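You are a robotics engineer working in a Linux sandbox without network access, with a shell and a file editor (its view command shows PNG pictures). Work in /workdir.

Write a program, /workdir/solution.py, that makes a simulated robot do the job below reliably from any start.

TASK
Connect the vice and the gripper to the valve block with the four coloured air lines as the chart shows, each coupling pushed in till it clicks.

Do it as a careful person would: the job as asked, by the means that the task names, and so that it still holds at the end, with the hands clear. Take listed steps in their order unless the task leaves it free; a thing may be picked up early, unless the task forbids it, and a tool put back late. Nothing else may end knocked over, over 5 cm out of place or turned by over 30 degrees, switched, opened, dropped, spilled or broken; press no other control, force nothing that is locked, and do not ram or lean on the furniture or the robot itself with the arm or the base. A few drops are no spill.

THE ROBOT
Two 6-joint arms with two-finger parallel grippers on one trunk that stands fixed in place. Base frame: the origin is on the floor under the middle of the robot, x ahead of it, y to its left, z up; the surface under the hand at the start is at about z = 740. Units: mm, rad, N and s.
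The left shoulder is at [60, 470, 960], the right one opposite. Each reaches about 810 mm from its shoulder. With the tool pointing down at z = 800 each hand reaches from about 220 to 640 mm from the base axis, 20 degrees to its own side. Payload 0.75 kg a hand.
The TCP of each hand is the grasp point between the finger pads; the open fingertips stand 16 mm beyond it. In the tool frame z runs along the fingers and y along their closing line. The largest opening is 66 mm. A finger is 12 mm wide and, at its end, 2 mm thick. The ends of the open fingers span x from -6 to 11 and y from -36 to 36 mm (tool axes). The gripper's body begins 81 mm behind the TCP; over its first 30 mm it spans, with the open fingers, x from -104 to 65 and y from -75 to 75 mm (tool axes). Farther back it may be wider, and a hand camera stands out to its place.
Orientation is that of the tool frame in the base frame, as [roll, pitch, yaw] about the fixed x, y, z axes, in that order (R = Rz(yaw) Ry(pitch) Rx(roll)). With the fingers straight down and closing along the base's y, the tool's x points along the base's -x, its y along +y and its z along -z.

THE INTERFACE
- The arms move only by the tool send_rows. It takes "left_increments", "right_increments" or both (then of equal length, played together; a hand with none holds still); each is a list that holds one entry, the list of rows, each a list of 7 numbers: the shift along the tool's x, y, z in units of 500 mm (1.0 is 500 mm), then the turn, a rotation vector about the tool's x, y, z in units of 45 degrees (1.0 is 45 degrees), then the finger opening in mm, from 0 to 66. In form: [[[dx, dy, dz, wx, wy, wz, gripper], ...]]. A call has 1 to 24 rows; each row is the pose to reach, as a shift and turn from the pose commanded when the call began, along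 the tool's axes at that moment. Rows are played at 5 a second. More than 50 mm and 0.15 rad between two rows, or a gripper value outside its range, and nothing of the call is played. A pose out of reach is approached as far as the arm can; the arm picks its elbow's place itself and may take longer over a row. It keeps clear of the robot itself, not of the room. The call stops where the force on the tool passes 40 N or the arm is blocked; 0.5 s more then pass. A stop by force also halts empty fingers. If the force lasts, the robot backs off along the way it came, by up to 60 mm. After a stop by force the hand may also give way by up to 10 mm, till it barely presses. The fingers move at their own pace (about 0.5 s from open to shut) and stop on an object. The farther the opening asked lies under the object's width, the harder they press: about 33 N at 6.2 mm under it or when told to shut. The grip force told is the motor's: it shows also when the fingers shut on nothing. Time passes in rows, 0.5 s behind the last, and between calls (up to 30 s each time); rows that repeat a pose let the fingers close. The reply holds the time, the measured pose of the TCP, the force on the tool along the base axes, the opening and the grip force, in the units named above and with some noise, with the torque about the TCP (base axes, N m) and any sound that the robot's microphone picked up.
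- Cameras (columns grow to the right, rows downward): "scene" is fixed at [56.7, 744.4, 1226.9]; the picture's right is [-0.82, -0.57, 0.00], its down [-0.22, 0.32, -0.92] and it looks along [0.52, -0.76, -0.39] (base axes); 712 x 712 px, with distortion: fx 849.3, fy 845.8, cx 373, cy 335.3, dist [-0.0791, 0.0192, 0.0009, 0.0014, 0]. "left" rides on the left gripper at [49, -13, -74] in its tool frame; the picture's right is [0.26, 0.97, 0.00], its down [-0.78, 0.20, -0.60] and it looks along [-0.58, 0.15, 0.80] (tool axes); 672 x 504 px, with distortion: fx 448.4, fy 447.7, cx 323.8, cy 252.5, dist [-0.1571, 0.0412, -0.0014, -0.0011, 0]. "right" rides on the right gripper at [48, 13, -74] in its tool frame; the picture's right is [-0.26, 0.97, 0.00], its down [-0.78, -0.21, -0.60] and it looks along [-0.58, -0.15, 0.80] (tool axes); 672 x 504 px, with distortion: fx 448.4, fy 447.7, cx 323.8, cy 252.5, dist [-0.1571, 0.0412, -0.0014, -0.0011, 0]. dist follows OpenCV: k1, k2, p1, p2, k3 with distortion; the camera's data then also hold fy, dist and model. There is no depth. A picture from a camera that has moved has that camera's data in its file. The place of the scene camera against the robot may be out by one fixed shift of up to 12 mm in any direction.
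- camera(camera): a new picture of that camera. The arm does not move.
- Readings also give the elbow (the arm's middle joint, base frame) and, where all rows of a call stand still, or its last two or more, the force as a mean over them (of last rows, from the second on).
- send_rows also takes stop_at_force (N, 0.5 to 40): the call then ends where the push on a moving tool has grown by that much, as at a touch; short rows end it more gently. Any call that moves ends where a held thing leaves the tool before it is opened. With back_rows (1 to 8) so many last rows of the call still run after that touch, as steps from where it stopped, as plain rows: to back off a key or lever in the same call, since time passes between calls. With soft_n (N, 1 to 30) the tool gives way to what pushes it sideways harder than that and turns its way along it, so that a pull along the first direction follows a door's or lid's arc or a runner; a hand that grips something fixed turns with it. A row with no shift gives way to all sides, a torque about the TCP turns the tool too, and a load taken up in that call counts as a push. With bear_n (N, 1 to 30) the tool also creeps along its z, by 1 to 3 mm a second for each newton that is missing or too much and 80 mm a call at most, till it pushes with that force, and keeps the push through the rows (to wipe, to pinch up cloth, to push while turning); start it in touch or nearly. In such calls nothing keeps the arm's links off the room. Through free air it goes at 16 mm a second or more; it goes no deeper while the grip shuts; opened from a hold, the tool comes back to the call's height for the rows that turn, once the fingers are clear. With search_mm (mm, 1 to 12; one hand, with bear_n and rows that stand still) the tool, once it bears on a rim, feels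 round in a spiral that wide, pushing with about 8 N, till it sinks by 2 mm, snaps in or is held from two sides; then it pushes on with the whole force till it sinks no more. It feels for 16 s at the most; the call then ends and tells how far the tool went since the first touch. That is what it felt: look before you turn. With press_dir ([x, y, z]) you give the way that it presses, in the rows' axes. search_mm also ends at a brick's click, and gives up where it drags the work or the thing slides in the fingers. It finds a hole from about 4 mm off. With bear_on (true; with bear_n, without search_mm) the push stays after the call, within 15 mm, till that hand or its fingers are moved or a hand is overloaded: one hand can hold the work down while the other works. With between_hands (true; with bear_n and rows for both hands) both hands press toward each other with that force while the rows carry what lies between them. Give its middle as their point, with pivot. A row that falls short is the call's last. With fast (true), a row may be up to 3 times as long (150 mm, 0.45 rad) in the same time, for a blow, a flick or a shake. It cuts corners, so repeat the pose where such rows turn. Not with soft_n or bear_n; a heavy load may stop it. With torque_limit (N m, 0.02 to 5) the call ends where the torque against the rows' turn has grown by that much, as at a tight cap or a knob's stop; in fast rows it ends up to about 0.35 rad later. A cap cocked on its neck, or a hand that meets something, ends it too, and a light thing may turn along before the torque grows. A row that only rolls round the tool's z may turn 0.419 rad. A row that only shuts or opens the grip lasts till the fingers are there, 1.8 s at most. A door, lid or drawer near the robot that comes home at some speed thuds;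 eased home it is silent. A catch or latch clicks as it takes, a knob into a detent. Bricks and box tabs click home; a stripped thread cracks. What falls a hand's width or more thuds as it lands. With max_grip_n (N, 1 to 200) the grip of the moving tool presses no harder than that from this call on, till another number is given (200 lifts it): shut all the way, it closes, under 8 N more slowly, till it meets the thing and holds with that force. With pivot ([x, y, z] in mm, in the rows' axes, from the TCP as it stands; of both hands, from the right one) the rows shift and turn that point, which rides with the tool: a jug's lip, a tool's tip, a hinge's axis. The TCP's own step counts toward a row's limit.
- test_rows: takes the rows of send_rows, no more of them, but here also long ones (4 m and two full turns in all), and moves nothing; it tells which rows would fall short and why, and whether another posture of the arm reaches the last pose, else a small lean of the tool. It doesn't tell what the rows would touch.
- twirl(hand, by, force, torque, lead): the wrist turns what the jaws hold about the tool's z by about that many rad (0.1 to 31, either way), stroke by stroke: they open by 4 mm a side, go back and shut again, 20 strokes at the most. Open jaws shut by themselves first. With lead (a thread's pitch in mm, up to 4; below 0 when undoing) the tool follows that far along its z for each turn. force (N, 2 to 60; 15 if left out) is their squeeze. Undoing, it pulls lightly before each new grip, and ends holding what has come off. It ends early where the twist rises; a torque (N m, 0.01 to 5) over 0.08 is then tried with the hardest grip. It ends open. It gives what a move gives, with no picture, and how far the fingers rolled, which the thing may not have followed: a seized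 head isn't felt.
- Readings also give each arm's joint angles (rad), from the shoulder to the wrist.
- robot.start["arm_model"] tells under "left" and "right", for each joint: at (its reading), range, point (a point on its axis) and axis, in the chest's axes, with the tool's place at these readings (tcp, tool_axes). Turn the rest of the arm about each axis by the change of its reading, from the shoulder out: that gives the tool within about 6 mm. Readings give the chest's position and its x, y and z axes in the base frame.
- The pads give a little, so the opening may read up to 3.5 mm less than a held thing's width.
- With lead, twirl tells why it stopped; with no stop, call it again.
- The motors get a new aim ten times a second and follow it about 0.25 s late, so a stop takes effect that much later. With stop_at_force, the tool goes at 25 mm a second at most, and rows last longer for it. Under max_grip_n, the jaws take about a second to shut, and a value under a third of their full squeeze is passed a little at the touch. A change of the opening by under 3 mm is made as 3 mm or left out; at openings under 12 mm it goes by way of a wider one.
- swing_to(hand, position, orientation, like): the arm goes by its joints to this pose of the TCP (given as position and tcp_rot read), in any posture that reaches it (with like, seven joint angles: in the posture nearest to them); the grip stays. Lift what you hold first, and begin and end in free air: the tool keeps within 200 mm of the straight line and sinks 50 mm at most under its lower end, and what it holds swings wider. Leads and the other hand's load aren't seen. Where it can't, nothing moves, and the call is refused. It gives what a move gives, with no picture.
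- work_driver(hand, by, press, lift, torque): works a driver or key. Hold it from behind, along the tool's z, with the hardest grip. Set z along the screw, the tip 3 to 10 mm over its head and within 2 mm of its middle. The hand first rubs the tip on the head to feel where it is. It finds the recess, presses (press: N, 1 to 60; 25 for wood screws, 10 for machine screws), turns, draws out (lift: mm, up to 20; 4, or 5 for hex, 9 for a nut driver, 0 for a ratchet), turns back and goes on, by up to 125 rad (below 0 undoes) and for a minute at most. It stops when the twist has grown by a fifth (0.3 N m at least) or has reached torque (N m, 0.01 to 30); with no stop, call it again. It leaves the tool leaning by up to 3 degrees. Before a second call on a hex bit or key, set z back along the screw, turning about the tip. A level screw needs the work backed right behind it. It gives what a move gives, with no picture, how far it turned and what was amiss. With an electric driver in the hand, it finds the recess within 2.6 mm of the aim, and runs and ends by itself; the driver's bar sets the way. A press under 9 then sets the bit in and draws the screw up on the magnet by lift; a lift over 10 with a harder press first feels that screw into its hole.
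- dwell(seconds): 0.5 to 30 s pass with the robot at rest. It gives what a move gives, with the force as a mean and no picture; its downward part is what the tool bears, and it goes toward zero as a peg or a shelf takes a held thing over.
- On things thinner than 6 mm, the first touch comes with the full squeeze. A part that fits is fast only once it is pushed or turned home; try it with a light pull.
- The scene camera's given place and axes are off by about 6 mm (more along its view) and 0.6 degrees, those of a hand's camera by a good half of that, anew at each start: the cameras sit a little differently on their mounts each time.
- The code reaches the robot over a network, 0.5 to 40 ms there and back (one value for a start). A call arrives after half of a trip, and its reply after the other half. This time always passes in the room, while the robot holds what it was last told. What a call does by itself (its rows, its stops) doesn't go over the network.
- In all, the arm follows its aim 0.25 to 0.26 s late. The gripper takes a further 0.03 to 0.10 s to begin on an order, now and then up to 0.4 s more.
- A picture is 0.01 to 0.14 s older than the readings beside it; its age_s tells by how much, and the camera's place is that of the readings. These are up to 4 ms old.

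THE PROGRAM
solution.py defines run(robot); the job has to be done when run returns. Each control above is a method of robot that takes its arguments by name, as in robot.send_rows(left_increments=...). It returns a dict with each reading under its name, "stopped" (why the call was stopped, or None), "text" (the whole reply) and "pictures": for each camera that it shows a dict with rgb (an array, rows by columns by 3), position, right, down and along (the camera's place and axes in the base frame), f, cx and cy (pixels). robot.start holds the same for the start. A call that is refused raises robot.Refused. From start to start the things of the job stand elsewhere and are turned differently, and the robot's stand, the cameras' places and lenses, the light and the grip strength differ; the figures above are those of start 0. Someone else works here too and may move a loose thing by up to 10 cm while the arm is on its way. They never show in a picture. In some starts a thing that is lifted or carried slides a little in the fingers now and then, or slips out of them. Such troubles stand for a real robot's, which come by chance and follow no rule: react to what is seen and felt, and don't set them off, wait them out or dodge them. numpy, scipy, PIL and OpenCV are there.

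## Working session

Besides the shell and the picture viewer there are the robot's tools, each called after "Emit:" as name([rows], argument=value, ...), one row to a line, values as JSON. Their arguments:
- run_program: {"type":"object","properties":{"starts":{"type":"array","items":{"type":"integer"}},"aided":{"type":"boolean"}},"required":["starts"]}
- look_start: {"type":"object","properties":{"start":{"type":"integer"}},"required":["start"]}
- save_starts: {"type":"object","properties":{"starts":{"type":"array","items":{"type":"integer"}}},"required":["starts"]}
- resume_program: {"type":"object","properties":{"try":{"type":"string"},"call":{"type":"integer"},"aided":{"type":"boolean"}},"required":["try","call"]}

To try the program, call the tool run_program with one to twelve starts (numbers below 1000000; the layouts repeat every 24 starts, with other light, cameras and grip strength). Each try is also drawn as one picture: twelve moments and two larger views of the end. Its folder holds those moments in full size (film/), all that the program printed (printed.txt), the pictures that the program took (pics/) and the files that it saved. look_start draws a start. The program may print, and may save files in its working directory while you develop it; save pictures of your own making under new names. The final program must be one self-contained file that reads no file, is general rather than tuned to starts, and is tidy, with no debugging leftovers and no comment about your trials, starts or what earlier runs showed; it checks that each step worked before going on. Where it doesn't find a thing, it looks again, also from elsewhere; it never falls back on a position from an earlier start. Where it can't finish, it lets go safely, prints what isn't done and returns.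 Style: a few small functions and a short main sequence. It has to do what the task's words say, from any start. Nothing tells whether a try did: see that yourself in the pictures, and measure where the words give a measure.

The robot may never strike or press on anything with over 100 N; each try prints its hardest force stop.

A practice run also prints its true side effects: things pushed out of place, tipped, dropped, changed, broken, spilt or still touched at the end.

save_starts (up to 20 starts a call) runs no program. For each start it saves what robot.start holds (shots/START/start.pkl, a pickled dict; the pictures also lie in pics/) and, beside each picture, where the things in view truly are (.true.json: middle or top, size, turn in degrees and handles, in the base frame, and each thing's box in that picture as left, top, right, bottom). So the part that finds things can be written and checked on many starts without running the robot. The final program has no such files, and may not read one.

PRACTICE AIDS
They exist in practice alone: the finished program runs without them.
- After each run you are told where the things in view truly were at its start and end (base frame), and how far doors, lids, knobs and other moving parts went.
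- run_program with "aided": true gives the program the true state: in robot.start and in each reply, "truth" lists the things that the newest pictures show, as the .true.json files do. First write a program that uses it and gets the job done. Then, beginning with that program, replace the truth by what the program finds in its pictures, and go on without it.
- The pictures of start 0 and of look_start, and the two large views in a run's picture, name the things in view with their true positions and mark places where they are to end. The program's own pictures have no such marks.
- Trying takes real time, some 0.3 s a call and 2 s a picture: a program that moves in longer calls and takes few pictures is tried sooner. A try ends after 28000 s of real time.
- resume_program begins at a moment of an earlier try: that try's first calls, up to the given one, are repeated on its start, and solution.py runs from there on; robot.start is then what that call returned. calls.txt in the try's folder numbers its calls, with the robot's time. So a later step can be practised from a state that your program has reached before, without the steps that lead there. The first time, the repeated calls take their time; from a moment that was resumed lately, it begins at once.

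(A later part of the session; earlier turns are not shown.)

```bash
cd /workdir && cat dev/p2_arm.py
```

```text
# ---------------------------------------------------------------- arms

JOINTS = [0, 1, 3, 4, 5, 6]
PLAY = np.array([0.0015, 0.013, 0.0065, 0.003, 0.0035, 0.0035])  # how far friction makes each joint trail its command
STIFFNESS = np.array([77.0, 260.0, 280.0, 75.0, 160.0, 8.0])  # N m per rad
WAIST_TORQUE = 9.5  # N m
FINGERS_DOWN = np.diag([-1.0, 1.0, -1.0])
OPEN, WIDE, SHUT_ON_HEXAGON = 28.0, 66.0, 15.0


def tool_pose(pos, heading, lean, roll=0.0):
    """The tool with its camera behind it, its fingers leaning forward by lean, rolled about the heading."""
    return Pose(pos, Rotation.from_euler("ZXY", [heading, roll, -lean], degrees=True).as_matrix() @ FINGERS_DOWN)


class Arm:
    """One arm. Its poses are true ones: the motors' readings, mended by the bias that the survey finds."""

    def __init__(self, robot, side):
        self.robot, self.side = robot, side
        self.sign = 1 if side == "left" else -1
        self.model = robot.start["arm_model"][side]
        self.chest = Pose(robot.start["chest position"], np.transpose(robot.start["chest axes"]))
        self.shoulder = self.chest @ self.model["point"][1]
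        self.bias, self.camera_shift = np.zeros(6), np.zeros(3)
        self.lead, self.opening = np.zeros(6), WIDE
        self.clicked = self.popped = False
        self.take_reading(robot.start)

    def take_reading(self, reply):
        def value(name):
            return np.array(reply[f"{self.side}_{name}"], float)
        self.read = Pose(value("position"), Rotation.from_euler("xyz", value("tcp_rot")).as_matrix())
        self.joints = self.solve(self.read, value("joint angles")[JOINTS])
        self.width, self.force = float(value("width")), value("force")
        self.listen(reply)
        self.text = reply["text"]  #DBG
        self.grasp, self.t = value("grasp_force"), reply["t"]  #DBG
        self.truth = reply.get("truth")  #DBG

    def listen(self, reply):
        self.clicked |= "snap" in reply["text"] or "click" in reply["text"]
        self.popped |= "heard: pop" in reply["text"]

    @property
    def pose(self):
        return self.kinematics(self.joints + self.bias)[0]

    def look(self):
        reply = self.robot.camera(camera=self.side)
        trace("call", reply)  #DBG
        self.listen(reply)
        view = View(reply["pictures"][self.side])
        self.mount = self.read.inverse() @ view.camera
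        view.camera = self.pose @ self.mount.shifted(self.camera_shift)
        return view

    def kinematics(self, joints):
        """The tool's pose and the Jacobian at these joint angles."""
        moved, axes, points = self.chest, [], []
        for joint, angle in zip(JOINTS, joints):
            axis, point = unit(np.array(self.model["axis"][joint])), np.array(self.model["point"][joint])
            axes.append(moved.rot @ axis)
            points.append(moved @ point)
            turn = cv2.Rodrigues(axis * (angle - self.model["at"][joint]))[0]
            moved = moved @ Pose(point - turn @ point, turn)
        tool = moved @ Pose(self.model["tcp"], Rotation.from_matrix(np.transpose(self.model["tool_axes"])).as_matrix())
        return tool, np.vstack([np.cross(axes, tool.pos - points).T, np.transpose(axes)])

    def solve(self, pose, joints):
        """The joint angles near the given ones that put the tool at this pose."""
        weights = np.array([1, 1, 1, 200, 200, 200])
        for _ in range(3):
            tool, jacobian = self.kinematics(joints)
            jacobian, gap = jacobian * weights[:, None], tool.twist_to(pose) * weights
            joints = joints + np.linalg.solve(jacobian.T @ jacobian + 25 * np.eye(6), jacobian.T @ gap)
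        return joints

    def angles_of(self, pose):
        """Heading, roll and lean of a tool pose; the heading is counted the way round that the wrist can turn."""
        heading, roll, pitch = Rotation.from_matrix(pose.rot @ FINGERS_DOWN).as_euler("ZXY", degrees=True)
        outward = heading_of(pose @ (0, 0, -200) - self.shoulder)
        return np.array([outward + (heading - outward + 180) % 360 - 180, roll, -pitch]), outward

    def stretch(self, pose):
        """How far the wrist is from the shoulder in this pose."""
        return np.linalg.norm(pose @ (0, 0, -200) - self.shoulder)

    def reaches(self, pose, margin=0.0):
        (heading, _, _), outward = self.angles_of(pose)
        return 225 < self.stretch(pose) < 592 - margin and abs(heading - outward) < 160 - margin

    def follows(self, *poses):
        """Whether the hand can go through these poses without the wrist having to turn the long way round."""
        return all(self.reaches(pose) for pose in poses) and np.all(np.abs(np.diff([self.angles_of(pose)[0][0] for pose in poses])) < 180)

    def steps(self, start, end):
        """Joint angles that lead from start to end in steps short enough for rows."""
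        step = self.kinematics(start)[0].twist_to(self.kinematics(end)[0])
        if np.linalg.norm(step[:3]) < 45 and np.linalg.norm(step[3:]) < 0.135:
            return [end]
        return self.steps(start, (start + end) / 2) + self.steps((start + end) / 2, end)

    def send(self, commands):
        """Plays joint commands as rows. Tells whether nothing stopped them."""
        low, high = np.array(self.model["range"])[JOINTS].T
        way = [self.joints + self.lead]
        for command in np.clip(commands, low + 0.03, high - 0.03):
            way += self.steps(way[-1], command)
        for part in np.array_split(way[1:], 1 + (len(way) - 2) // 24):
            origin = self.kinematics(self.joints + self.lead)[0].inverse()
            steps = [origin @ self.kinematics(command)[0] for command in part]
            rows = [[*step.pos / 500, *Rotation.from_matrix(step.rot).as_rotvec() / (np.pi / 4), self.opening] for step in steps]
            reply = self.robot.send_rows(**{f"{self.side}_increments": [np.array(rows).tolist()]})
            self.take_reading(reply)
            trace("call", reply)  #DBG
            if reply["stopped"] or "out of reach" in reply["text"]:
                self.lead = np.zeros(6)
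                return False
            self.lead = part[-1] - self.joints
        return True

    def move(self, *targets, pace=30.0):
        """Goes through the targets along straight lines, each joint's command leading it by its play."""
        way, end = [], np.r_[self.pose.pos, self.angles_of(self.pose)[0]]
        for target in targets:
            start, end = end, np.r_[target.pos, self.angles_of(target)[0]]
            count = 1 + int(max(np.linalg.norm((end - start)[:3]) / pace, np.abs(end - start)[3:].sum() / 6))
            way += [start + (end - start) * step / count for step in (*range(1, count), count - 0.25, count)]
        before, joints, lead, commands = self.joints, self.joints, np.clip(self.lead, -PLAY, PLAY), []
        for point in way:
            following = self.solve(tool_pose(point[:3], point[3], point[5], point[4]), joints + self.bias) - self.bias
            lead = lead + ramp(np.abs(following - joints), 0, 0.001) * (PLAY * np.sign(following - joints) - lead)
            joints = following
            commands.append(joints + lead)
        done = self.send(commands)
        if done:
            self.lead = np.where(np.abs(self.joints - before) > 0.004, lead, np.clip(self.lead, -PLAY, PLAY))
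        trace("move", self, targets[-1])  #DBG
        return done

    def grip(self, opening):
        self.opening = float(opening)
        self.send([self.joints + self.lead] * 3)

    def ease(self):
        """Stops pressing."""
        self.send([self.joints + self.lead / 2] + [self.joints] * 2)
        trace("move", self, self.pose)  #DBG

    def press(self, point, direction, force, pose=None):
        """Presses on a point, from the given pose or as it stands: each soft joint is bent by its own share of the force.

        What the waist cannot give without counting as blocked is made up by pressing a little aslant."""
        tool, jacobian = self.kinematics(self.joints + self.bias)
        ahead, aside = (jacobian.T @ np.r_[way, np.cross(point - tool.pos, way)] / 1000 for way in (direction, np.cross(UP, direction)))
        excess = force * ahead[0] - np.clip(force * ahead[0], -WAIST_TORQUE, WAIST_TORQUE)
        shift, onward = (np.linalg.lstsq(jacobian, twist, rcond=1e-6)[0] for twist in (tool.twist_to(pose or tool), np.r_[direction, 0, 0, 0]))
        play = PLAY * np.clip((shift + onward) / 3e-4, -1, 1)
        command = self.joints + shift + play + (force * ahead - excess * aside / aside[0]) / STIFFNESS
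        self.send([(self.joints + self.lead + command) / 2] + [command] * (3 if pose else 2))
        trace("move", self, self.pose)  #DBG
```

```bash
cd /workdir && cat dev/p3_survey.py
```

```text
# ---------------------------------------------------------------- survey

# Places in the row's frame from which an arm looks at the ports: back, aside, up, heading, lean, roll (left arm's signs).
STATIONS = [(140, 0, 110, 0, 10, -10), (130, 200, 100, 0, 15, 0), (90, 230, 30, -30, 25, 10), (90, 150, 30, 40, 15, 0),
            (75, 40, 25, 0, 20, -30), (90, 70, 35, -40, 15, -5)]
CHART_STATIONS = [(230, 180, 280, -26, 12), (230, 140, 250, -10, 20), (230, 140, 250, -32, 20), (200, 60, 190, -7, 70)]
SAFE_Z = BENCH_Z + 125


def calibrate(arms, sightings, row):
    """Finds the row's place and each arm's joint and camera errors that best explain all sightings of the row."""
    spread = np.r_[np.radians([1.2, 0.8, 0.8, 3, 2, 3]), 2.5, 2.5, 3]

    def misfit(x):
        place = Pose.of((*row.pos[:2] + x[:2], PORT_Z), row.heading + x[2])
        for arm, errors in zip(arms, x[3:].reshape(2, 9) * spread):
            arm.bias, arm.camera_shift = errors[:6], errors[6:]
        gaps = [x[3:], place.heading / 3]
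        for arm, joints, seen, middle in sightings:
            camera = arm.kinematics(joints + arm.bias)[0] @ arm.mount.shifted(arm.camera_shift)
            gap = (place @ Pose((0, middle, 0))).twist_to(camera @ seen)
            gaps.append(forgiving(np.r_[gap[:3] / (np.linalg.norm(seen.pos) / 130), np.degrees(gap[3:]) / (0.7, 1.5, 0.7)], 2) * 2)
        return np.hstack(gaps), place
    fit = least_squares(lambda x: misfit(x)[0], np.zeros(21), ftol=1e-4, max_nfev=25)
    trace("cal", np.round(fit.x[3:].reshape(2, 9) * spread * ([57.3] * 6 + [1] * 3), 1).tolist(), misfit(fit.x)[1], fit.cost)  #DBG
    return misfit(fit.x)[1]


def rise_to(arm, target, opening):
    """Goes up, clear of everything, and then to the target, where the fingers have this opening."""
    if arm.pose.pos[2] < SAFE_Z - 10:
        arm.move(arm.pose.shifted(UP * (SAFE_Z - arm.pose.pos[2])))
    arm.opening = opening
    return arm.move(target)


def park(arm):
    home = tool_pose((290, 380 * arm.sign, 1010), -40 * arm.sign, 0)
    if np.linalg.norm(arm.pose.pos - home.pos) > 20:
        rise_to(arm, home, WIDE)


def survey(arms):
    """Looks at the ports from afar and then from near. Returns the row's pose, or None."""
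    row, sightings = Pose((500, 0, PORT_Z)), []

    def sight(arm, pose, doubt):
        arm.move(pose)
        view = arm.look()
        found = find_row(view, row, doubt)
        trace("pic", "row", view, [], [found[0] @ Pose((0, y - found[1], 0)) for y in PORT_Y] if found else [], *(found or []))  #DBG
        if found:
            sightings.append((arm, arm.joints, view.camera.inverse() @ found[0], found[1]))
        return found

    for arm in arms:
        if not any(sight(arm, tool_pose((x, y * arm.sign, 970), 0, 0), 100) for x, y in ((330, 170), (290, 120), (370, 220))):
            return None
        park(arm)
    row = calibrate(arms, sightings, row)
    for arm in arms:
        for back, aside, up, heading, lean, roll in STATIONS:
            pose = tool_pose(row @ (-back, aside * arm.sign, up), row.heading + heading * arm.sign, lean, roll * arm.sign)
            if arm.reaches(pose) and sight(arm, pose, 12):
                row = calibrate(arms, sightings, row)
        park(arm)
    return row


def read_wiring(arms, row):
    """Looks at the chart from one place after another until it can be read."""
    for back, aside, up, heading, lean in CHART_STATIONS:
        for arm in arms:
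            pose = tool_pose(row @ (-back, aside * arm.sign, up), row.heading + heading * arm.sign, lean)
            if arm.reaches(pose):
                arm.move(pose)
                view = arm.look()
                wiring = read_chart(view, row)
                trace("pic", "chart", view, [], [], wiring)  #DBG
                park(arm)
                if wiring:
                    return wiring
    return None
```

```bash
cd /workdir && cat dev/p4_job.py; cat dev/p9_dbg.py
```

```text
# ---------------------------------------------------------------- room for the hand

# Boxes as (low corner, high corner): the blocks with what stands on them (row frame), the robot's own platform (base frame).
BLOCKS = [((0, 150, -43), (120, 252, 32)), ((10, 155, 32), (110, 247, 57)), ((0, -81, -43), (60, 81, 27)),
          ((12, -62, 27), (70, 62, 57)), ((0, -245, -43), (60, -157, 27)), ((12, -235, 27), (45, -167, 87))]
PLATFORM = [((-300, -600, 770), (160, 600, 833))]
BENCH_DEPTH = 275.0  # from the ports to the bench's near edge
PAD = np.array([2.5, 0.0, 8.0])  # the place between the pads that takes a coupling's axis (tool frame)
LEAN, GRIP_AT = 18.0, -6.0
LONGEST_LEVER = 515.0  # an arm cannot push firmly along a line that passes farther from its shoulder
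SEATED_DEPTH, DETENT_DEPTH = TIP - HEX_FRONT, 8.0

# Where an end may be gripped: place along it, turn of the hand, cost. A cost under 1 means that it can be plugged so.
END_GRIPS = [(GRIP_AT + shift, 0, abs(shift) / 40) for shift in (0, -3, 6)] + [(-3, 180, 1.0)]
END_GRIPS += [(along, turn, 1.0 + abs(along) / 200) for along in (19, -27, -40, -52) for turn in (0, 180)]
HOSE_GRIPS = [(0, 0, 0.0), (0, 180, 0.0)]
FINGER_PATH = np.array([(x, side * y, z) for x in (-6, -2, 3, 7, 11) for y in (13.5, 16.5) for z in (13, 8, 0, -12, -24) for side in (-1, 1)])
JAWS = np.array(list(product((-8, 2, 12), range(-12, 13, 4), (0, -8, -16, -24, -32))), float)


def hand_points(opening):
    """Points on the hand's outside (tool frame), the fingertips' corners first."""
    sections = [((-6, 11), 2, 16), ((-11, 15), 7, 0), ((-16, 20), 12, -15), ((-20, 24), 17, -32), ((-25, 28), 20, -48), ((-20, 22), 20, -65)]
    fingers = [(x, side * (opening / 2 + thick), z) for xs, thick, z in sections for x in xs for side in (-1, 1)]
    rail = [(x, y, -78) for x in (-20, 20) for y in (-75, -55, 55, 75)]
    cameras = [(x, y, z) for x, z in ((45, -80), (64, -74), (-70, -110), (-108, -100)) for y in (-24, 24)]
    return np.array(fingers + rail + cameras, float)


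FINGERTIPS = hand_points(SHUT_ON_HEXAGON)[:4]


def gap_to(boxes, points):
    low, high = np.array(boxes, float).transpose(1, 0, 2)
    return np.maximum(low - points[:, None], points[:, None] - high).max(2).min()


def under_bench(tool, thing):
    """How far the fingertips would go under the bench, whose height is taken from the thing that lies on it."""
    return max(BENCH_Z + np.clip(thing.pos[2] - LYING_Z, -4, 1.5) - (tool @ FINGERTIPS)[:, 2].min(), 0)


def grip_pose(coupling, along=GRIP_AT, turn=0, lean=LEAN, roll=0):
    """The tool around a lying coupling or hose, with the fingertips no lower than the bench."""
    coupling = coupling.shifted(UP * (HOSE_Z - LYING_Z) * (along < TAIL - 5))
    tool = coupling @ tool_pose((along, 0, 0), turn, lean, roll) @ Pose(-PAD)
    return tool.shifted(tool.rot[:, 2] * under_bench(tool, coupling) / tool.rot[2, 2])


PLAIN_HOLD = grip_pose(Pose((0, 0, LYING_Z))).inverse() @ Pose((0, 0, LYING_Z))


def backed_off(tool, by):
    return tool @ Pose((0, 0, -by))


def at_port(port, held, depth, roll):
    """The tool's pose that holds the nipple so deep in the port."""
    return port @ Pose.of((depth - TIP, 0, 0), roll=roll) @ held.inverse()


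def distance(a, b):
    return np.linalg.norm(a.pos - b.pos)


def other_than(colour):
    return [other for other in COLOURS if other != colour]


class Job:
    """What is known of the work: where the ports are, which line goes where, what is done and what was last seen."""

    def __init__(self, arms, row, wiring):
        self.arms, self.row, self.wiring = arms, row, wiring
        self.seated, self.unheard = set(), set()  # the ports that hold a coupling, and those of them that gave no click
        self.sides, self.lanes = {}, {}  # where each line waits for its turn
        self.tried, self.views, self.last_arm = [], [], arms[0]

    def port(self, index):
        return port_of(self.row, index)

    def free_ports(self, colour):
        return [index for index in self.wiring[colour] if index not in self.seated]

    def plugged(self, colour):
        """The poses of the line's ends that sit in their ports."""
        return [self.port(index) @ Pose((-HEX_FRONT, 0, 0)) for index in self.wiring[colour] if index in self.seated]

    def tries_near(self, pose, within):
        return sum(distance(pose, other) < within for other in self.tried)

    def use(self, arm):
        """Gets the other arm out of the way."""
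        self.last_arm = arm
        park(next(other for other in self.arms if other is not arm))

    def room(self, tool, opening=OPEN):
        """How far the hand stays from the blocks, the seated couplings and the platform."""
        plugs = [((-50, PORT_Y[index] - 8, -60), (0, PORT_Y[index] + 8, 8)) for index in self.seated]
        points = tool @ hand_points(opening)
        return min(gap_to(BLOCKS + plugs, self.row.inverse() @ points), gap_to(PLATFORM, points) - 8)

    def roll_for(self, arm, index, held=None):
        """The least roll about the port's axis with which the arm can plug it, or None."""
        margin = 8 if held else 14
        if abs((self.port(index).inverse() @ arm.shoulder)[1]) > LONGEST_LEVER:
            return None
        for roll in -arm.sign * np.arange(0, 43 if held else 37, 6):
            tool = at_port(self.port(index), held or PLAIN_HOLD, 7, roll)
            if arm.reaches(tool, margin) and self.room(tool) > 2:
                return roll
        return None

    def grips(self, arm, thing, places=END_GRIPS):
        """The arm's ways to take a lying thing, as (cost, tool pose, whether it can be plugged so)."""
        found = []
        for (along, turn, cost), lean, roll in product(places, (LEAN, 10, 25), (0, -12, 12, -24, 24)):
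            tool = grip_pose(thing, along, turn, lean, roll)
            if arm.reaches(tool, 4) and arm.reaches(tool.shifted(UP * 100)) and min(self.room(tool), self.room(tool, 0)) > 6:
                extra = abs(lean - LEAN) / 50 + abs(roll) / 100 + 0.4 * self.tries_near(tool, 7)
                found.append((cost + extra, tool, cost < 1))
        return found


# ---------------------------------------------------------------- looking over the bench

# Places from which a hand looks down on the bench: back, aside, up, heading, lean (row frame, left arm's signs).
OVERVIEWS = [(185, 250, 280, -88, -24), (185, 420, 280, -88, -24), (240, 150, 230, -50, -20), (130, 320, 260, -15, -20)]
MAP_STEP = 2.5


def overviews(job):
    """Takes one overview after another, with the last used arm first, and yields each."""
    job.views = []
    for back, aside, up, heading, lean in OVERVIEWS:
        for arm in sorted(job.arms, key=lambda arm: arm is not job.last_arm):
            poses = [tool_pose(job.row @ (-back, (aside + more) * arm.sign, up), job.row.heading + heading * arm.sign, lean) for more in (0, 40, 80)]
            for pose in [pose for pose in poses if arm.reaches(pose)][:1]:
                job.use(arm)
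                rise_to(arm, pose, WIDE)
                job.views.append(with_bare(arm.look(), 6))
                yield job.views[-1][0]


def look_all_over(job):
    """Renews the overviews of both halves of the bench."""
    list(islice(overviews(job), 4))
    [trace("pic", "map", view, [], []) for view, _ in job.views]  #DBG


def line_map(job, colour):
    """Where the overviews show a line on the bench: all its points, and poses along its bare hose."""
    xs, ys = np.arange(-BENCH_DEPTH - 20, -8, MAP_STEP), np.arange(-640, 640, MAP_STEP)
    grid = job.row @ np.stack(np.meshgrid(xs, ys, [HOSE_Z - PORT_Z], indexing="ij"), -1)[:, :, 0]
    steepness = np.array([unit(view.camera.pos - grid)[..., 2] * (view.sample(view.val, grid) > 0.3) for view, _ in job.views])
    paints = np.array([view.sample(view.paint[colour], grid) for view, _ in job.views])
    mask = (np.take_along_axis(paints, steepness.argmax(0)[None], 0)[0] > 0.5) & (steepness.max(0) > 0.6)
    labels, _ = ndimage.label(ndimage.binary_dilation(mask, iterations=3))
    mask &= np.bincount(labels[mask], minlength=labels.max() + 1)[labels] > 60
    points, hose = grid[mask], []
    for point in points[::6]:
        around = points[np.linalg.norm(points - point, axis=1) < 17]
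        spreads, axes = np.linalg.eigh(np.cov(around[:, :2].T)) if len(around) > 14 else (None, None)
        if axes is not None and spreads[0] < 9 and spreads[1] > 55:
            hose.append(Pose.of(around.mean(0), heading_of(axes[:, 1])))
    return points, hose


def loose_couplings(job, view, colour, middle, radius):
    """The couplings around a point that are neither plugged nor part of the blocks or the chart, as (pose, likeness)."""
    def is_loose(pose):
        x, y, _ = job.row.inverse() @ pose.pos
        ray = unit(pose.pos - view.camera.pos)
        on_plug = any(np.linalg.norm(np.cross(end.pos - view.camera.pos, ray)) < 16 for end in job.plugged(colour))
        return x < (-8 if abs(y) < 260 else 90) and ray[2] < -0.5 and not on_plug
    return [(pose, score) for pose, score in level_couplings(view, colour, middle, radius) if score > 0.6 and is_loose(pose)]


def has_outline(view, colour, pose, score):
    """Whether the picture's edges bear out a likeness. It takes more for yellow, whose hose is as yellow as brass."""
    _, share = fit_outline(view, pose, lambda trial: coupling_outline(view, colour, trial), (3, 3, 3, 10, 4, 4), (4, 2))
    return score + share > (1.52 if colour == "yellow" else 1.28)


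def find_ends(job, colour):
    """The line's loose ends. Looks from more places until it is sure of them all."""
    wanted, seen, ends = len(job.free_ports(colour)), [], []
    for view in overviews(job):
        found = loose_couplings(job, view, colour, np.r_[view.camera.pos[:2], LYING_Z], 330)
        found = [(pose, score) for pose, score in found if has_outline(view, colour, pose, score)]
        trace("pic", "over", view, [f[0] for f in found], [], [(p.pos.round().tolist(), round(p.heading), round(float(s), 2)) for p, s in found])  #DBG
        seen += [(score - 0.08 * job.tries_near(pose, 20), pose) for pose, score in found]
        ends = []
        for score, pose in sorted(seen, key=lambda item: -item[0]):
            if len(ends) < wanted and all(np.any(np.abs(other.inverse() @ pose.pos) > (36, 14, 50)) for _, other in ends):
                ends.append((score, pose))
        if len(ends) == wanted and ends[-1][0] > 0.84 - 0.03 * len(job.views):
            break
    return [pose for _, pose in ends]


# ---------------------------------------------------------------- taking and laying down

def see_lying(view, colour, guesses):
    """The exact pose of a lying or propped coupling, from the guess that fits the picture best, or None."""
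    fits = []
    for guess in guesses:
        likeliest, _ = best_nearby(view, colour, guess, np.arange(-6, 7, 2), np.arange(-4.5, 5, 1.5), (-4, 0, 4), (-6, 0, 6), (-14, 0, 14))
        for start in (likeliest, guess):
            if all(share < 0.9 for _, share in fits):
                fits.append(fit_coupling(view, colour, start, (3, 3, 4, 10, 6, 4)))
    trace("pic", "lying", view, [f[0] for f in fits], [], *[x for f in fits for x in f])  #DBG
    pose, share = max(fits, key=lambda fit: fit[1], default=(None, 0))
    if share < 0.55:
        return None
    pitch = -np.degrees(np.arcsin(pose.axis[2]))
    return Pose.of(pose.pos, pose.heading, pitch if abs(pitch) > 5 else 0)


def viewpoint(job, arm, guess):
    """The tool's pose from which the hand's camera looks closely at a lying coupling, or None if the arm cannot work there."""
    grips = job.grips(arm, guess)
    if not grips:
        return None
    heading = min(grips, key=lambda grip: grip[0])[1].heading + 180
    tools = (tool_pose(Pose.of(guess.pos, heading) @ (-back, 0, up), heading, lean, roll)
             for up, roll, (back, lean) in product((95, 120, 150), (0, -15, 15), ((45, 8), (20, -5), (0, -15), (60, 20))))
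    return next((tool for tool in tools if arm.reaches(tool) and job.room(tool, WIDE) > 10), None)


def inspect(job, arm, colour, guess):
    """Brings the hand's camera close over a coupling. Returns the picture and the coupling's exact pose, or None."""
    tool = viewpoint(job, arm, guess)
    if not arm.move(tool.shifted(UP * 30), tool):
        return None, None
    view = arm.look()
    found = [seen for lift in (0, 15, 30) for seen in loose_couplings(job, view, colour, guess.pos + UP * lift, 60)]
    found.sort(key=lambda seen: np.linalg.norm((seen[0].pos - guess.pos)[:2]) / 150 - seen[1])
    return view, see_lying(view, colour, [pose for pose, _ in found[:2]] + [guess])


def hindrance(views, tool, foreign):
    """The cost of a grip for lines that the fingers would land on, and for those points of the jaws that hold a foreign one."""
    caught = np.mean(foreign * crowding(views, tool @ JAWS))
    return 8 * crowding(views, tool @ FINGER_PATH).mean() + 3 * ramp(caught, 0.012, 0.05) + 2 * caught


def best_grip(job, arm, colour, view, coupling):
    """The least hindered grip on an end, as (cost, tool pose, whether it can be plugged so)."""
    views, brass = job.views + [with_bare(view, 1)], [hull_of(view, coupling, part) for part in (NIPPLE, FERRULE)]
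    options = []
    for cost, tool, fit_to_plug in job.grips(arm, coupling):
        pixels = view.project(tool @ JAWS)
        foreign = read_layer(view.painted(other_than(colour)), pixels) * np.all([depth_inside(hull, pixels) < -5 for hull in brass], 0)
        options.append((cost + hindrance(views, tool, foreign), tool, fit_to_plug))
    return min(options, key=lambda option: option[0], default=(np.inf, None, False))


def close_on(arm, tool):
    """Goes down to a grip, or until the fingertips touch, and shuts the fingers. Tells whether they hold something of a line's size."""
    for gap, touch in ((10, 9), (4, 9), (1, 6)):
        if not arm.move(backed_off(tool, gap), pace=6):
            return False
        if arm.force[2] > touch:
            arm.move(backed_off(arm.pose, 0.8))
            break
    arm.grip(0)
    trace("gripped", arm.width, arm.grasp, gap)  #DBG
    return 2 < arm.width < 19


def carry(arm, lifting, onward=()):
    """Lifts what the hand holds and takes it on. If it hangs fast, it is put back. Tells whether it arrived."""
    start = arm.pose
    if arm.move(*lifting, pace=15) and arm.force[2] > -12 and (not onward or arm.move(*onward, pace=15)):
        return arm.width > 2
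    trace("FAST", arm.force, arm.width)  #DBG
    if arm.width > 2:
        arm.move(*lifting[::-1], start.shifted(UP * 4), pace=15)
    return False


def pick(arm, colour, coupling, tool, fit_to_plug):
    """Takes hold of a line's end and lifts it. Returns the coupling's pose in the tool frame and whether that is fit to plug."""
    held, arm.opening = tool.inverse() @ coupling, OPEN
    arm.move(backed_off(tool, 45).shifted(UP * 40), backed_off(tool, 45), backed_off(tool, 22), pace=15)
    if fit_to_plug:
        coupling = see_lying(arm.look(), colour, [coupling])
< truncated lines 291-462 >
...colour, hose, lambda spot: abs(bend - np.linalg.norm(spot.pos - ends)) / 40, way) for way in ways)


def make_room(job, first, waiting):
    """Gets the loose lines wholly onto the bench and the waiting ones aside, to be laid over the finished ones later.

    Tells whether it had to move any."""
    for turn in range(4):
        staying, moved = [colour for colour in COLOURS if colour not in waiting], False
        for colour in sorted(waiting, key=job.lanes.get) + [first] * (not job.plugged(first)):
            if len(job.views) < 4:
                look_all_over(job)
            if pull_in(job, colour) or pull_aside(job, colour, staying):
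                moved, job.views = True, []
            staying.append(colour)
        if not moved:
            break
    return turn > 0


def lengths_from(start, points, gap_cost):
    """How far each of a line's points is from the start, along the line. A gap counts up to gap_cost times more."""
    hops = cdist(points, points)
    return dijkstra(hops * (1 + np.minimum((hops / 25) ** 4, gap_cost)), indices=cdist([start], points).argmin())


def bring_out(job, colour, end=None):
    """Takes a hose near its loose end and drags that to a clear place, for an end that is hemmed in or hidden."""
    look_all_over(job)
    points, hose = line_map(job, colour)
    if not hose:
        return False
    anchor, points = next(iter(job.plugged(colour)), job.row).pos, points[::3]
    end = end.pos if end else points[lengths_from(anchor, points, np.inf).argmax()]
    nearest = cdist([spot.pos for spot in hose], points).argmin(1)
    rests, leashes = (dict(zip(hose, lengths_from(start, points, 2)[nearest])) for start in (end, anchor))

    def cost_of(place):
        trail = np.linspace(place, (place + end) / 2, 12)[:, None] + lathe([(0, 0), (0, 20)], 6)[:, [1, 2, 0]]
        cost = abs(np.linalg.norm(place - end) - 220) / 200 - 0.4 * unit(end - place) @ job.row.axis
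        return cost + 8 * crowding(job.views, trail, other_than(colour)).mean() + 0.5 * job.tries_near(Pose(place), 60)

    def way_to(place):
        def way_of(spot):
            goal = Pose.of(place, spot.heading + heading_of(end - place) - heading_of(end - spot.pos))
            return [spot.shifted(UP * 110), goal.shifted(UP * 110), goal.shifted(UP * 10)]
        return way_of
    places = [job.row @ (-back, y, HOSE_Z - PORT_Z) for back, y in product((100, 150, 200), range(-450, 451, 50))]
    places = sorted((place for place in places if 150 < np.linalg.norm(place - anchor) < 400), key=cost_of)
    trace("BRING", end, places[0])  #DBG
    for place in places[:12]:
        leash = 50 + max(np.linalg.norm(place - anchor), 200) if job.plugged(colour) else 0
        spots = [spot for spot in hose if rests[spot] > 35 and leashes[spot] > leash]
        if haul(job, colour, spots, lambda spot: abs(rests[spot] - 70) / 100, way_to(place)):
            job.tried.append(Pose(place))
            return True
    return False


# ---------------------------------------------------------------- plugging

# A cocked coupling jams, so it is pushed at several small tilts: force, pitch, heading.
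ROCKING = [(20, -1.5, 0), (21, -3, 0), (21, 1, 1.5), (22, -1, 0), (23, -3, 0), (22, 1, -1.5), (24, -1, 0), (25, -3, 0)]


def see_held(arm, view, colour, held):
    """The held coupling's pose in the tool frame as the picture shows it, or None, also if it sits too near the fingertips."""
    spread, shifts = (3, 2, 3, 15, 6, 2), (np.arange(-12, 12.1, 1.5), (-2, 0, 2), np.arange(-6, 6.1, 1.5))
    pose, share = fit_coupling(view, colour, arm.pose @ held, spread)
    if share < 0.85:
        guess, _ = best_nearby(view, colour, arm.pose @ held, *shifts, pitches=range(-24, 25, 6))
        pose, share = max((pose, share), fit_coupling(view, colour, guess, spread), key=lambda fit: fit[1])
    seen = arm.pose.inverse() @ pose
    trace("pic", "held", view, [pose], [], seen, share)  #DBG
    at_pads = seen.pos + seen.axis * (PAD[0] - seen.pos[0]) / seen.axis[0]
    if share < 0.55 or at_pads[2] > 18.3:
        return None
    across = unit(np.cross(np.cross(seen.axis, (0, 1, 0)), seen.axis))
    return Pose(seen.pos, np.c_[seen.axis, across, np.cross(seen.axis, across)])


def see_port(view, port, coupling):
    """The port's pose, corrected by its ring as seen past the held coupling."""
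    hidden = [hull_of(view, coupling, part) for part in (NIPPLE, HEXAGON)]
    seen, share = fit_outline(view, port, lambda trial: ring_outline(view, trial, [0], hidden), (3, 3, 3, 0.1, 0.1, 0.1), (12, 6, 3, 2))
    trace("pic", "ring", view, [coupling], [seen], seen.pos - port.pos, share)  #DBG
    return seen if share > 0.45 else port


def tip_in(port, arm, held):
    """Where the nipple's tip is in the port's frame."""
    return port.inverse() @ (arm.pose @ held @ (TIP, 0, 0))


def feel_in(arm, port, held):
    """Presses lightly along the port's axis. Tells whether the nipple went into the hole."""
    for force in (5, 10, 14, 16):
        arm.press(arm.pose @ held.pos, port.axis, force)
        depth = tip_in(port, arm, held)[0]
        trace("tip", force, tip_in(port, arm, held))  #DBG
        trace("truth", arm, port)  #DBG
        if arm.clicked or (force > 12 and depth > 5):
            return True
        if force > 8 and depth < 2.5:
            break
    arm.ease()
    return False


def push_home(arm, port, held, more, rocking=ROCKING):
    """Pushes firmly and rocks the coupling a little about its nipple, until it clicks or slides in the fingers. Then eases off."""
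    start, nipple = arm.pose, arm.pose @ held @ (TIP - 4, 0, 0)
    for force, pitch, heading in rocking:
        if arm.clicked or arm.width < 5.8 or (arm.pose.pos - start.pos) @ port.axis > 8:
            break
        pivot = arm.pose @ held @ (TIP - 4, 0, 0)
        rocked = Pose.of(nipple + port.axis * ((pivot - nipple) @ port.axis), heading, pitch) @ start.shifted(-nipple)
        arm.press(pivot, port.axis, force + more, rocked)
        trace("tip", 'push', f"{force + more}/{pitch}/{heading}", tip_in(port, arm, held))  #DBG
        trace("truth", arm, port)  #DBG
    arm.ease()


def insert(job, arm, colour, index, held):
    """Steers the held coupling into a port. Returns the port's and the coupling's poses as seen, and whether it went in."""
    port = job.port(index)
    for attempt in range(4):
        roll = job.roll_for(arm, index, held)
        if roll is None:
            break
        start = at_port(port, held, -45, roll)
        arm.move(*[start.shifted(UP * 60)] * (attempt == 0), start, at_port(port, held, -32, roll), pace=20)
        view = arm.look()
        seen = see_held(arm, view, colour, held) if arm.width > 10 else None
        held = seen or held
        roll = job.roll_for(arm, index, held)
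        if not seen or roll is None:
            break
        port = see_port(view, port, arm.pose @ held)
        for depth in (-20, -11, -5, 0, 3):
            aside = port.rot @ (tip_in(port, arm, held) * (0, 0.3, 0.3)) * (depth > -10)
            arm.move(at_port(port, held, depth, roll).shifted(aside), pace=5)
            trace("tip", tip_in(port, arm, held))  #DBG
            if depth == -11:
                port = see_port(arm.look(), port, arm.pose @ held)
        if arm.width > 10 and feel_in(arm, port, held):
            return port, held, True
        arm.move(arm.pose.shifted(-12 * port.axis), pace=5)
    return port, held, False


def take_ferrule(arm, port):
    """Shifts the grip on a half-inserted coupling to behind its hexagon, past which the fingers cannot slide."""
    coupling = port @ Pose((DETENT_DEPTH - TIP, 0, 0))
    for along in (-24, -20, -16):
        tool = Pose(coupling @ (along, 0, 0), arm.pose.rot) @ Pose(-PAD)
        arm.grip(OPEN - 4)
        arm.move(tool.shifted(-6 * port.axis), pace=6)
        arm.move(tool, pace=3)
        arm.grip(0)
        trace("regrip", arm.width)  #DBG
        if arm.width > 7:
            break
    return arm.pose.inverse() @ coupling


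def drive_home(arm, port, held):
    """Pushes a half-inserted coupling until it clicks, with a new grip and more force each time."""
    push_home(arm, port, held, 0)
    for more in (2, 4, 6):
        if not arm.clicked and arm.width > 2:
            push_home(arm, port, take_ferrule(arm, port), more)


def plug(job, arm, colour, index, held):
    """Takes the held coupling to its port and pushes it in until it clicks. If it does not go in, it is laid down again."""
    arm.clicked = False
    port, held, entered = insert(job, arm, colour, index, held)
    if entered:
        drive_home(arm, port, held)
        let_go(arm)
        job.seated.add(index)
    elif arm.width > 2:
        arm.move(arm.pose.shifted(-20 * port.axis), arm.pose.shifted(UP * 60 - 20 * port.axis), pace=10)
        put_down(job, arm, colour, index, held)
    else:
        let_go(arm)
    trace("PLUG", colour, PORTS[index], arm.clicked)  #DBG
    if arm.clicked:
        job.tried = []
    elif entered:
        job.unheard.add(index)
        confirm(job, index)


def confirm(job, index):
    """Takes a coupling in its port once more and pushes it home. If it has come out, it counts as loose."""
    port = job.port(index)
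    arm = min(job.arms, key=lambda arm: distance(Pose(arm.shoulder), port))
    roll = job.roll_for(arm, index)
    trace("CONFIRM", arm.side, PORTS[index], roll)  #DBG
    if roll is None:
        return
    tool = at_port(port, PLAIN_HOLD, DETENT_DEPTH if index in job.unheard else SEATED_DEPTH - 2, roll)
    job.use(arm)
    arm.clicked = False
    rise_to(arm, backed_off(tool, 60), OPEN)
    if arm.move(backed_off(tool, 22), pace=15):
        close_on(arm, tool)
    if arm.width < 10:
        job.seated.remove(index)
    elif arm.width < 19 and index in job.unheard:
        drive_home(arm, port, PLAIN_HOLD)
    elif arm.width < 19:
        push_home(arm, port, PLAIN_HOLD, 0, ROCKING[:4])
    if arm.clicked or index not in job.seated:
        job.unheard.discard(index)
    let_go(arm)


def confirm_all(job):
    for arm in job.arms:
        arm.popped = False
    for index in sorted(job.seated):
        confirm(job, index)


# ---------------------------------------------------------------- the job

def pairings(job, colour, ends):
    """Which end should go to which port, as (cost, end, port), so that the hose keeps its bend and drags the other end least."""
    ports = job.free_ports(colour)
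    if len(ports) == 2 and len(ends) == 2 and distance(*ends) > 120:
        ends = sorted(ends, key=lambda end: -end.pos[1])
        return [(distance(job.port(port), other) / 300, end, port) for end, other, port in zip(ends, ends[::-1], ports)]
    found = []
    for end, other in zip(ends, ends[::-1]):
        ways = {port: abs(job.port(port).pos[1] - (end.pos[1] + other.pos[1]) / 2) for port in ports}
        for port in ports:
            crossed = ((other.inverse() @ end.pos)[1] > 0) != (port == ports[0])
            found.append(((max(ways.values()) - ways[port]) / 100 + 0.8 * crossed, end, port))
    return found


def next_move(job, colour):
    """The (arm, end, port) to work on next, or None if no end can be found and reached."""
    options, ends = [], find_ends(job, colour)
    if len(ends) < 2 and not job.plugged(colour) and make_room(job, colour, []):
        ends = find_ends(job, colour)
    for (cost, end, index), arm in product(pairings(job, colour, ends), job.arms):
        if viewpoint(job, arm, end):
            cost += min(grip[0] for grip in job.grips(arm, end)) + 0.9 * (job.roll_for(arm, index) is None)
            options.append((cost + 0.4 * job.tries_near(end, 25) + arm.stretch(grip_pose(end)) / 1000, (arm, end, index)))
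    return min(options, key=lambda option: option[0], default=(0, None))[1]


def work_on(job, colour, arm, end, index):
    """Takes an end and plugs it, or moves it to where that can be done next. Tells whether it got anywhere."""
    trace("WORK", arm.side, colour, end, PORTS[index], job.roll_for(arm, index))  #DBG
    job.use(arm)
    view, coupling = inspect(job, arm, colour, end)
    cost, tool, fit_to_plug = best_grip(job, arm, colour, view, coupling) if coupling else (0, None, False)
    trace("grip", cost, fit_to_plug, tool and tool.inverse() @ coupling)  #DBG
    job.tried.append(tool or end)
    if cost > 2.4 + 0.12 * len(job.tried):
        return bring_out(job, colour, coupling)
    if not coupling:
        return False
    held, fit_to_plug = pick(arm, colour, coupling, tool, fit_to_plug)
    if fit_to_plug and job.roll_for(arm, index, held) is not None:
        plug(job, arm, colour, index, held)
    elif held:
        put_down(job, arm, colour, index, held)
    else:
        let_go(arm)
    return held is not None


def connect_line(job, colour):
    """Works on a line until both ends are in. An end that cannot be found or taken is brought out by its hose."""
    job.last_arm, job.tried, misses = job.arms[int(job.sides[colour] < 0)], [], 0
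    for _ in range(16):
        if not job.free_ports(colour):
            break
        trace("state", job, colour)  #DBG
        move = next_move(job, colour) if misses < 2 else None
        if move:
            misses = 0 if work_on(job, colour, *move) else misses + 1
        else:
            bring_out(job, colour)
            misses = 0
        if any(arm.popped for arm in job.arms):
            confirm_all(job)
    job.views = []


def connect_all(job):
    """Connects line after line, then makes sure of each coupling, and goes round again for any that is missing."""
    order = plan(job)
    trace("order", order)  #DBG
    trace("ORDER", order, job.lanes)  #DBG
    for _ in range(3):
        for turn, colour in enumerate(order):
            if job.free_ports(colour):
                make_room(job, colour, [other for other in order[turn + 1:] if not job.plugged(other)])
                connect_line(job, colour)
                trace("state", job, None)  #DBG
        confirm_all(job)
        if len(job.seated - job.unheard) == len(PORTS):
            break


def run(robot):
    arms, job = [Arm(robot, "left"), Arm(robot, "right")], None
    try:
        row = survey(arms)
        wiring = row and read_wiring(arms, row)
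        if wiring:
            job = Job(arms, row, wiring)
            trace("state", job, None)  #DBG
            connect_all(job)
        else:
            print("The ports or the chart could not be made out.")
    except robot.Refused as refusal:
        print(f"A move was refused: {refusal}")
        for arm in arms:
            let_go(arm)
    for arm in arms:
        park(arm)
    missing = [name for index, name in enumerate(PORTS) if not job or index not in job.seated - job.unheard]
    print("Not connected: " + ", ".join(missing) if missing else "All eight couplings clicked home.")


def trace(kind, *args):
    import sys
    sys.path.insert(0, '/workdir/dev')
    import tracer
    tracer.trace(globals(), kind, *args)
```

```bash
cd /workdir && sed -n 280,470p dev/p4_job.py
```

```text
    if arm.width > 2:
        arm.move(*lifting[::-1], start.shifted(UP * 4), pace=15)
    return False


def pick(arm, colour, coupling, tool, fit_to_plug):
    """Takes hold of a line's end and lifts it. Returns the coupling's pose in the tool frame and whether that is fit to plug."""
    held, arm.opening = tool.inverse() @ coupling, OPEN
    arm.move(backed_off(tool, 45).shifted(UP * 40), backed_off(tool, 45), backed_off(tool, 22), pace=15)
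    if fit_to_plug:
        coupling = see_lying(arm.look(), colour, [coupling])
        if not coupling:
            return None, False
        tool = coupling @ held.inverse()
        tool = tool.shifted(UP * under_bench(tool, coupling))
    if not close_on(arm, tool):
        return None, False
    held = arm.pose.inverse() @ coupling
    fit_to_plug &= 12 < arm.width < 17
    lifted = carry(arm, [backed_off(arm.pose, 25), backed_off(arm.pose, 25).shifted(UP * 65)])
    return (held, fit_to_plug) if lifted else (None, False)


def let_go(arm):
    """Opens the fingers a little and draws them back."""
    arm.grip(OPEN)
    arm.move(backed_off(arm.pose, 45), pace=15)


def lay_down(arm, tool):
    """Lowers what the hand holds at the tool's place until the fingertips are at the bench, and lets go."""
    tool = tool.shifted(UP * (BENCH_Z + 2 - (tool @ FINGERTIPS)[:, 2].min()))
    if arm.move(tool.shifted(UP * 70), pace=20):
        arm.move(tool.shifted(UP * 15), tool, pace=12)
    let_go(arm)


def put_down(job, arm, colour, index, held):
    """Lays the held end on a bare spot from where an arm can take it to its port."""
    here = arm.pose @ held
    takers = [taker for taker in job.arms if job.roll_for(taker, index) is not None]
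    lanes = [PORT_Y[port] for port in job.wiring[colour] if port != index]
    patch = np.array(list(product(range(-60, 41, 8), range(-28, 29, 7), (-4, 10, 24))), float)
    options = []
    for back, y, heading in product(range(70, 191, 20), range(-360, 361, 20), (0, -20, 20, -40, 40, -65, 65, -90, 90, -135, 135)):
        spot = job.row @ Pose.of((-back, y, LYING_Z + 1 - PORT_Z), heading)
        cost = abs(heading) / 150 + distance(spot, here) / 600 + abs(y - PORT_Y[index]) / 600 + abs(back - 110) / 300
        cost += 2 * any(distance(spot, end) > 380 for end in job.plugged(colour)) + sum(max(0, 1 - abs(y - lane) / 70) for lane in lanes)
        options.append((cost, spot))
    best = (np.inf, arm.pose)
    for cost, spot in sorted(options, key=lambda option: option[0]):
        if cost >= best[0]:
            break
        for tool in (spot @ Pose.of(roll=roll) @ held.inverse() for roll in (0, -20 * arm.sign)):
            if arm.reaches(tool.shifted(UP * 60), 5) and job.room(tool) > 8:
                spare = max((585 - taker.stretch(grip_pose(spot, roll=12 * -taker.sign)) for taker in takers if taker.reaches(grip_pose(spot), -30)), default=-90)
                total = cost + max(0, 50 - spare) / 50 + 10 * crowding(job.views, spot @ patch, other_than(colour)).mean()
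                total += 0.5 * job.tries_near(spot, 40) + 0.8 * (abs(arm.angles_of(tool)[0][0] - arm.angles_of(arm.pose)[0][0]) > 180)
                best = min(best, (total, tool), key=lambda option: option[0])
                break
    trace("put", best[0], best[1] @ held)  #DBG
    lay_down(arm, best[1])


def haul(job, colour, hose, cost_of, way_of):
    """Takes a hose at the cheapest clear spot and carries that spot along a way. Tells whether it found such a spot."""
    best = (np.inf, None, None, None)
    for spot in sorted(hose, key=cost_of)[:60]:
        if cost_of(spot) >= best[0]:
            break
        on_bench = (job.row.inverse() @ spot.pos)[0] > 12 - BENCH_DEPTH
        for arm in job.arms if on_bench else []:
            for cost, tool, _ in sorted(job.grips(arm, spot, HOSE_GRIPS), key=lambda grip: grip[0])[:6]:
                way = [pose @ spot.inverse() @ tool for pose in way_of(spot)]
                cost += cost_of(spot) + 0.5 * job.tries_near(tool, 25) + hindrance(job.views, tool, crowding(job.views, tool @ JAWS, other_than(colour)))
                if cost < best[0] and arm.follows(tool, *way, way[-1].shifted(UP * 70)) and job.room(way[-1]) > 6:
                    best = (cost, arm, tool, way)
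    _, arm, tool, way = best
    trace("HAUL", best[0], arm and arm.side, tool, way and len(way), way and way[-1])  #DBG
    if not arm:
        return False
    job.use(arm)
    job.tried.append(tool)
    rise_to(arm, backed_off(tool, 45).shifted(UP * 70), OPEN)
    if arm.move(backed_off(tool, 45), backed_off(tool, 22), pace=15) and close_on(arm, tool):
        carry(arm, way[:1], way[1:])
    let_go(arm)
    return True


# ---------------------------------------------------------------- making room

CLEAR_OF_PORTS = 240.0  # lines that wait for their turn lie farther aside than this (row frame)
LANES = (80.0, 180.0)  # and best so far from the ports
LANDINGS = list(product((45, 80, 130, 180), (290, 340)))  # where their ends may be laid: back, aside
HALF_LINE = 270.0
TILT = 40.0  # how far the hand rolls along with a line that swings down


def ends_of(job, points, side):
    """The middle of those points of a line that lie farthest from its side of the bench, which is where its ends are."""
    asides = side * (job.row.inverse() @ points)[:, 1]
    return points[asides < asides.min() + 50].mean(0)


def plan(job):
    """Notes where each line is to wait. Returns the lines' order: first the one that has to go farthest across the bench."""
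    look_all_over(job)
    backs = {}
    for colour in COLOURS:
        points = line_map(job, colour)[0]
        points = points if len(points) else job.row @ [(-BENCH_DEPTH, 1, 0)]
        job.sides[colour] = np.sign((job.row.inverse() @ points)[:, 1].mean())
        backs[colour] = -(job.row.inverse() @ ends_of(job, points, job.sides[colour]))[0]
    for colour, side in job.sides.items():
        job.lanes[colour] = LANES[any(job.sides[other] == side and backs[other] < backs[colour] for other in COLOURS)]
    return sorted(COLOURS, key=lambda colour: min(job.sides[colour] * job.port(index).pos[1] for index in job.wiring[colour]))


def landing(job, colour, taken):
    """The place (back, aside) for a line's ends that is near its lane and leaves it clear of the taken points."""
    backs, asides, _ = (job.row.inverse() @ taken * (-1, job.sides[colour], 0)).T

    def cost(place):
        covered = (np.abs(backs - place[0]) < 62) & (asides > place[1] - 45)
        return covered.sum() / 40 + abs(place[0] - job.lanes[colour]) / 100 + place[1] / 60
    return min(LANDINGS, key=cost)


def over_edge(job, points):
    return points[(job.row.inverse() @ points)[:, 0] < 2 - BENCH_DEPTH]


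def pull_in(job, colour):
    """Swings a line whose bend juts over the bench's edge about its ends, onto the bench. Tells whether it had to."""
    (points, hose), side = line_map(job, colour), job.sides[colour]
    jutting = over_edge(job, points)
    if not len(jutting) or np.ptp(jutting[:, 1]) < 45:
        return False
    ends = ends_of(job, points, side)
    x, y, _ = job.row.inverse() @ ends
    trace("PULLIN", colour, ends, jutting.mean(0))  #DBG

    def swinging(spot):
        place = job.row @ (-170, y + side * np.sqrt(max(np.sum((spot.pos - ends) ** 2) - (x + 170) ** 2, 0)), HOSE_Z - PORT_Z)
        goal = Pose.of(place, spot.heading + heading_of(place - ends) - heading_of(spot.pos - ends))
        return [spot.shifted(UP * 25), goal.shifted(UP * 25), goal.shifted(UP * 10)]
    return haul(job, colour, hose, lambda spot: cdist([spot.pos], jutting).min() / 50 - np.linalg.norm(spot.pos - ends) / 60, swinging)


def pull_aside(job, colour, staying):
    """Moves a line by its bend until it lies clear of the others, the edge and the stretch before the ports. Tells whether it had to.

    A line that dangles, or crosses another loose one and may be caught in it, is peeled off the bench and carried hanging."""
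    (points, hose), side = line_map(job, colour), job.sides[colour]
    if not hose:
        return False
    others = {other: line_map(job, other)[0] for other in other_than(colour)}
    outline = cv2.convexHull(points[:, :2].astype(np.float32))
    crossing = [other for other in others if sum(cv2.pointPolygonTest(outline, point[:2], True) > 10 for point in others[other]) > 10]
    in_the_way = crossing or (side * (job.row.inverse() @ points)[:, 1]).min() < CLEAR_OF_PORTS
    dangles = len(over_edge(job, points)) > 0
    if not dangles and (colour in staying or not in_the_way):
        return False
    back, aside = landing(job, colour, np.vstack([others[other] for other in staying if other != colour]))
    ends, top = ends_of(job, points, side), 400 if dangles else 320
    bend = min(max(np.linalg.norm(spot.pos - ends) for spot in hose), HALF_LINE)
    trace("ASIDE", colour, crossing, back, aside, bend, dangles)  #DBG

    def in_lane(spot, share, height):
        place = job.row @ (-back, side * min(aside + share * np.linalg.norm(spot.pos - ends), 610), HOSE_Z + height - PORT_Z)
        return Pose.of(place, spot.heading + 90 * side - heading_of(spot.pos - ends))

    def dragging(spot):
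        return [spot.shifted(UP * 25), in_lane(spot, 1, 25), in_lane(spot, 1, 10)]

    def hanging(spot):
        way = [spot.shifted((ends - spot.pos) * share + UP * height) for share, height in ((0.05, 100), (0.2, 220), (0.33, top))]
        way += [in_lane(spot, share, height) for share, height in ((0.1, top), (0.1, top - 50), (0.45, 210), (0.75, 130), (1, 35), (1.1, 10))]
        return [Pose(pose.pos, Pose.of(roll=side * TILT * ramp(pose.pos[2] - HOSE_Z, 10, 250)).rot @ pose.rot) for pose in way]

    ways = [hanging, dragging] if (dangles or crossing) and not any(job.plugged(other) for other in crossing) else [dragging]
    return any(haul(job, colour, hose, lambda spot: abs(bend - np.linalg.norm(spot.pos - ends)) / 40, way) for way in ways)


def make_room(job, first, waiting):
    """Gets the loose lines wholly onto the bench and the waiting ones aside, to be laid over the finished ones later.

    Tells whether it had to move any."""
    for turn in range(4):
        staying, moved = [colour for colour in COLOURS if colour not in waiting], False
```

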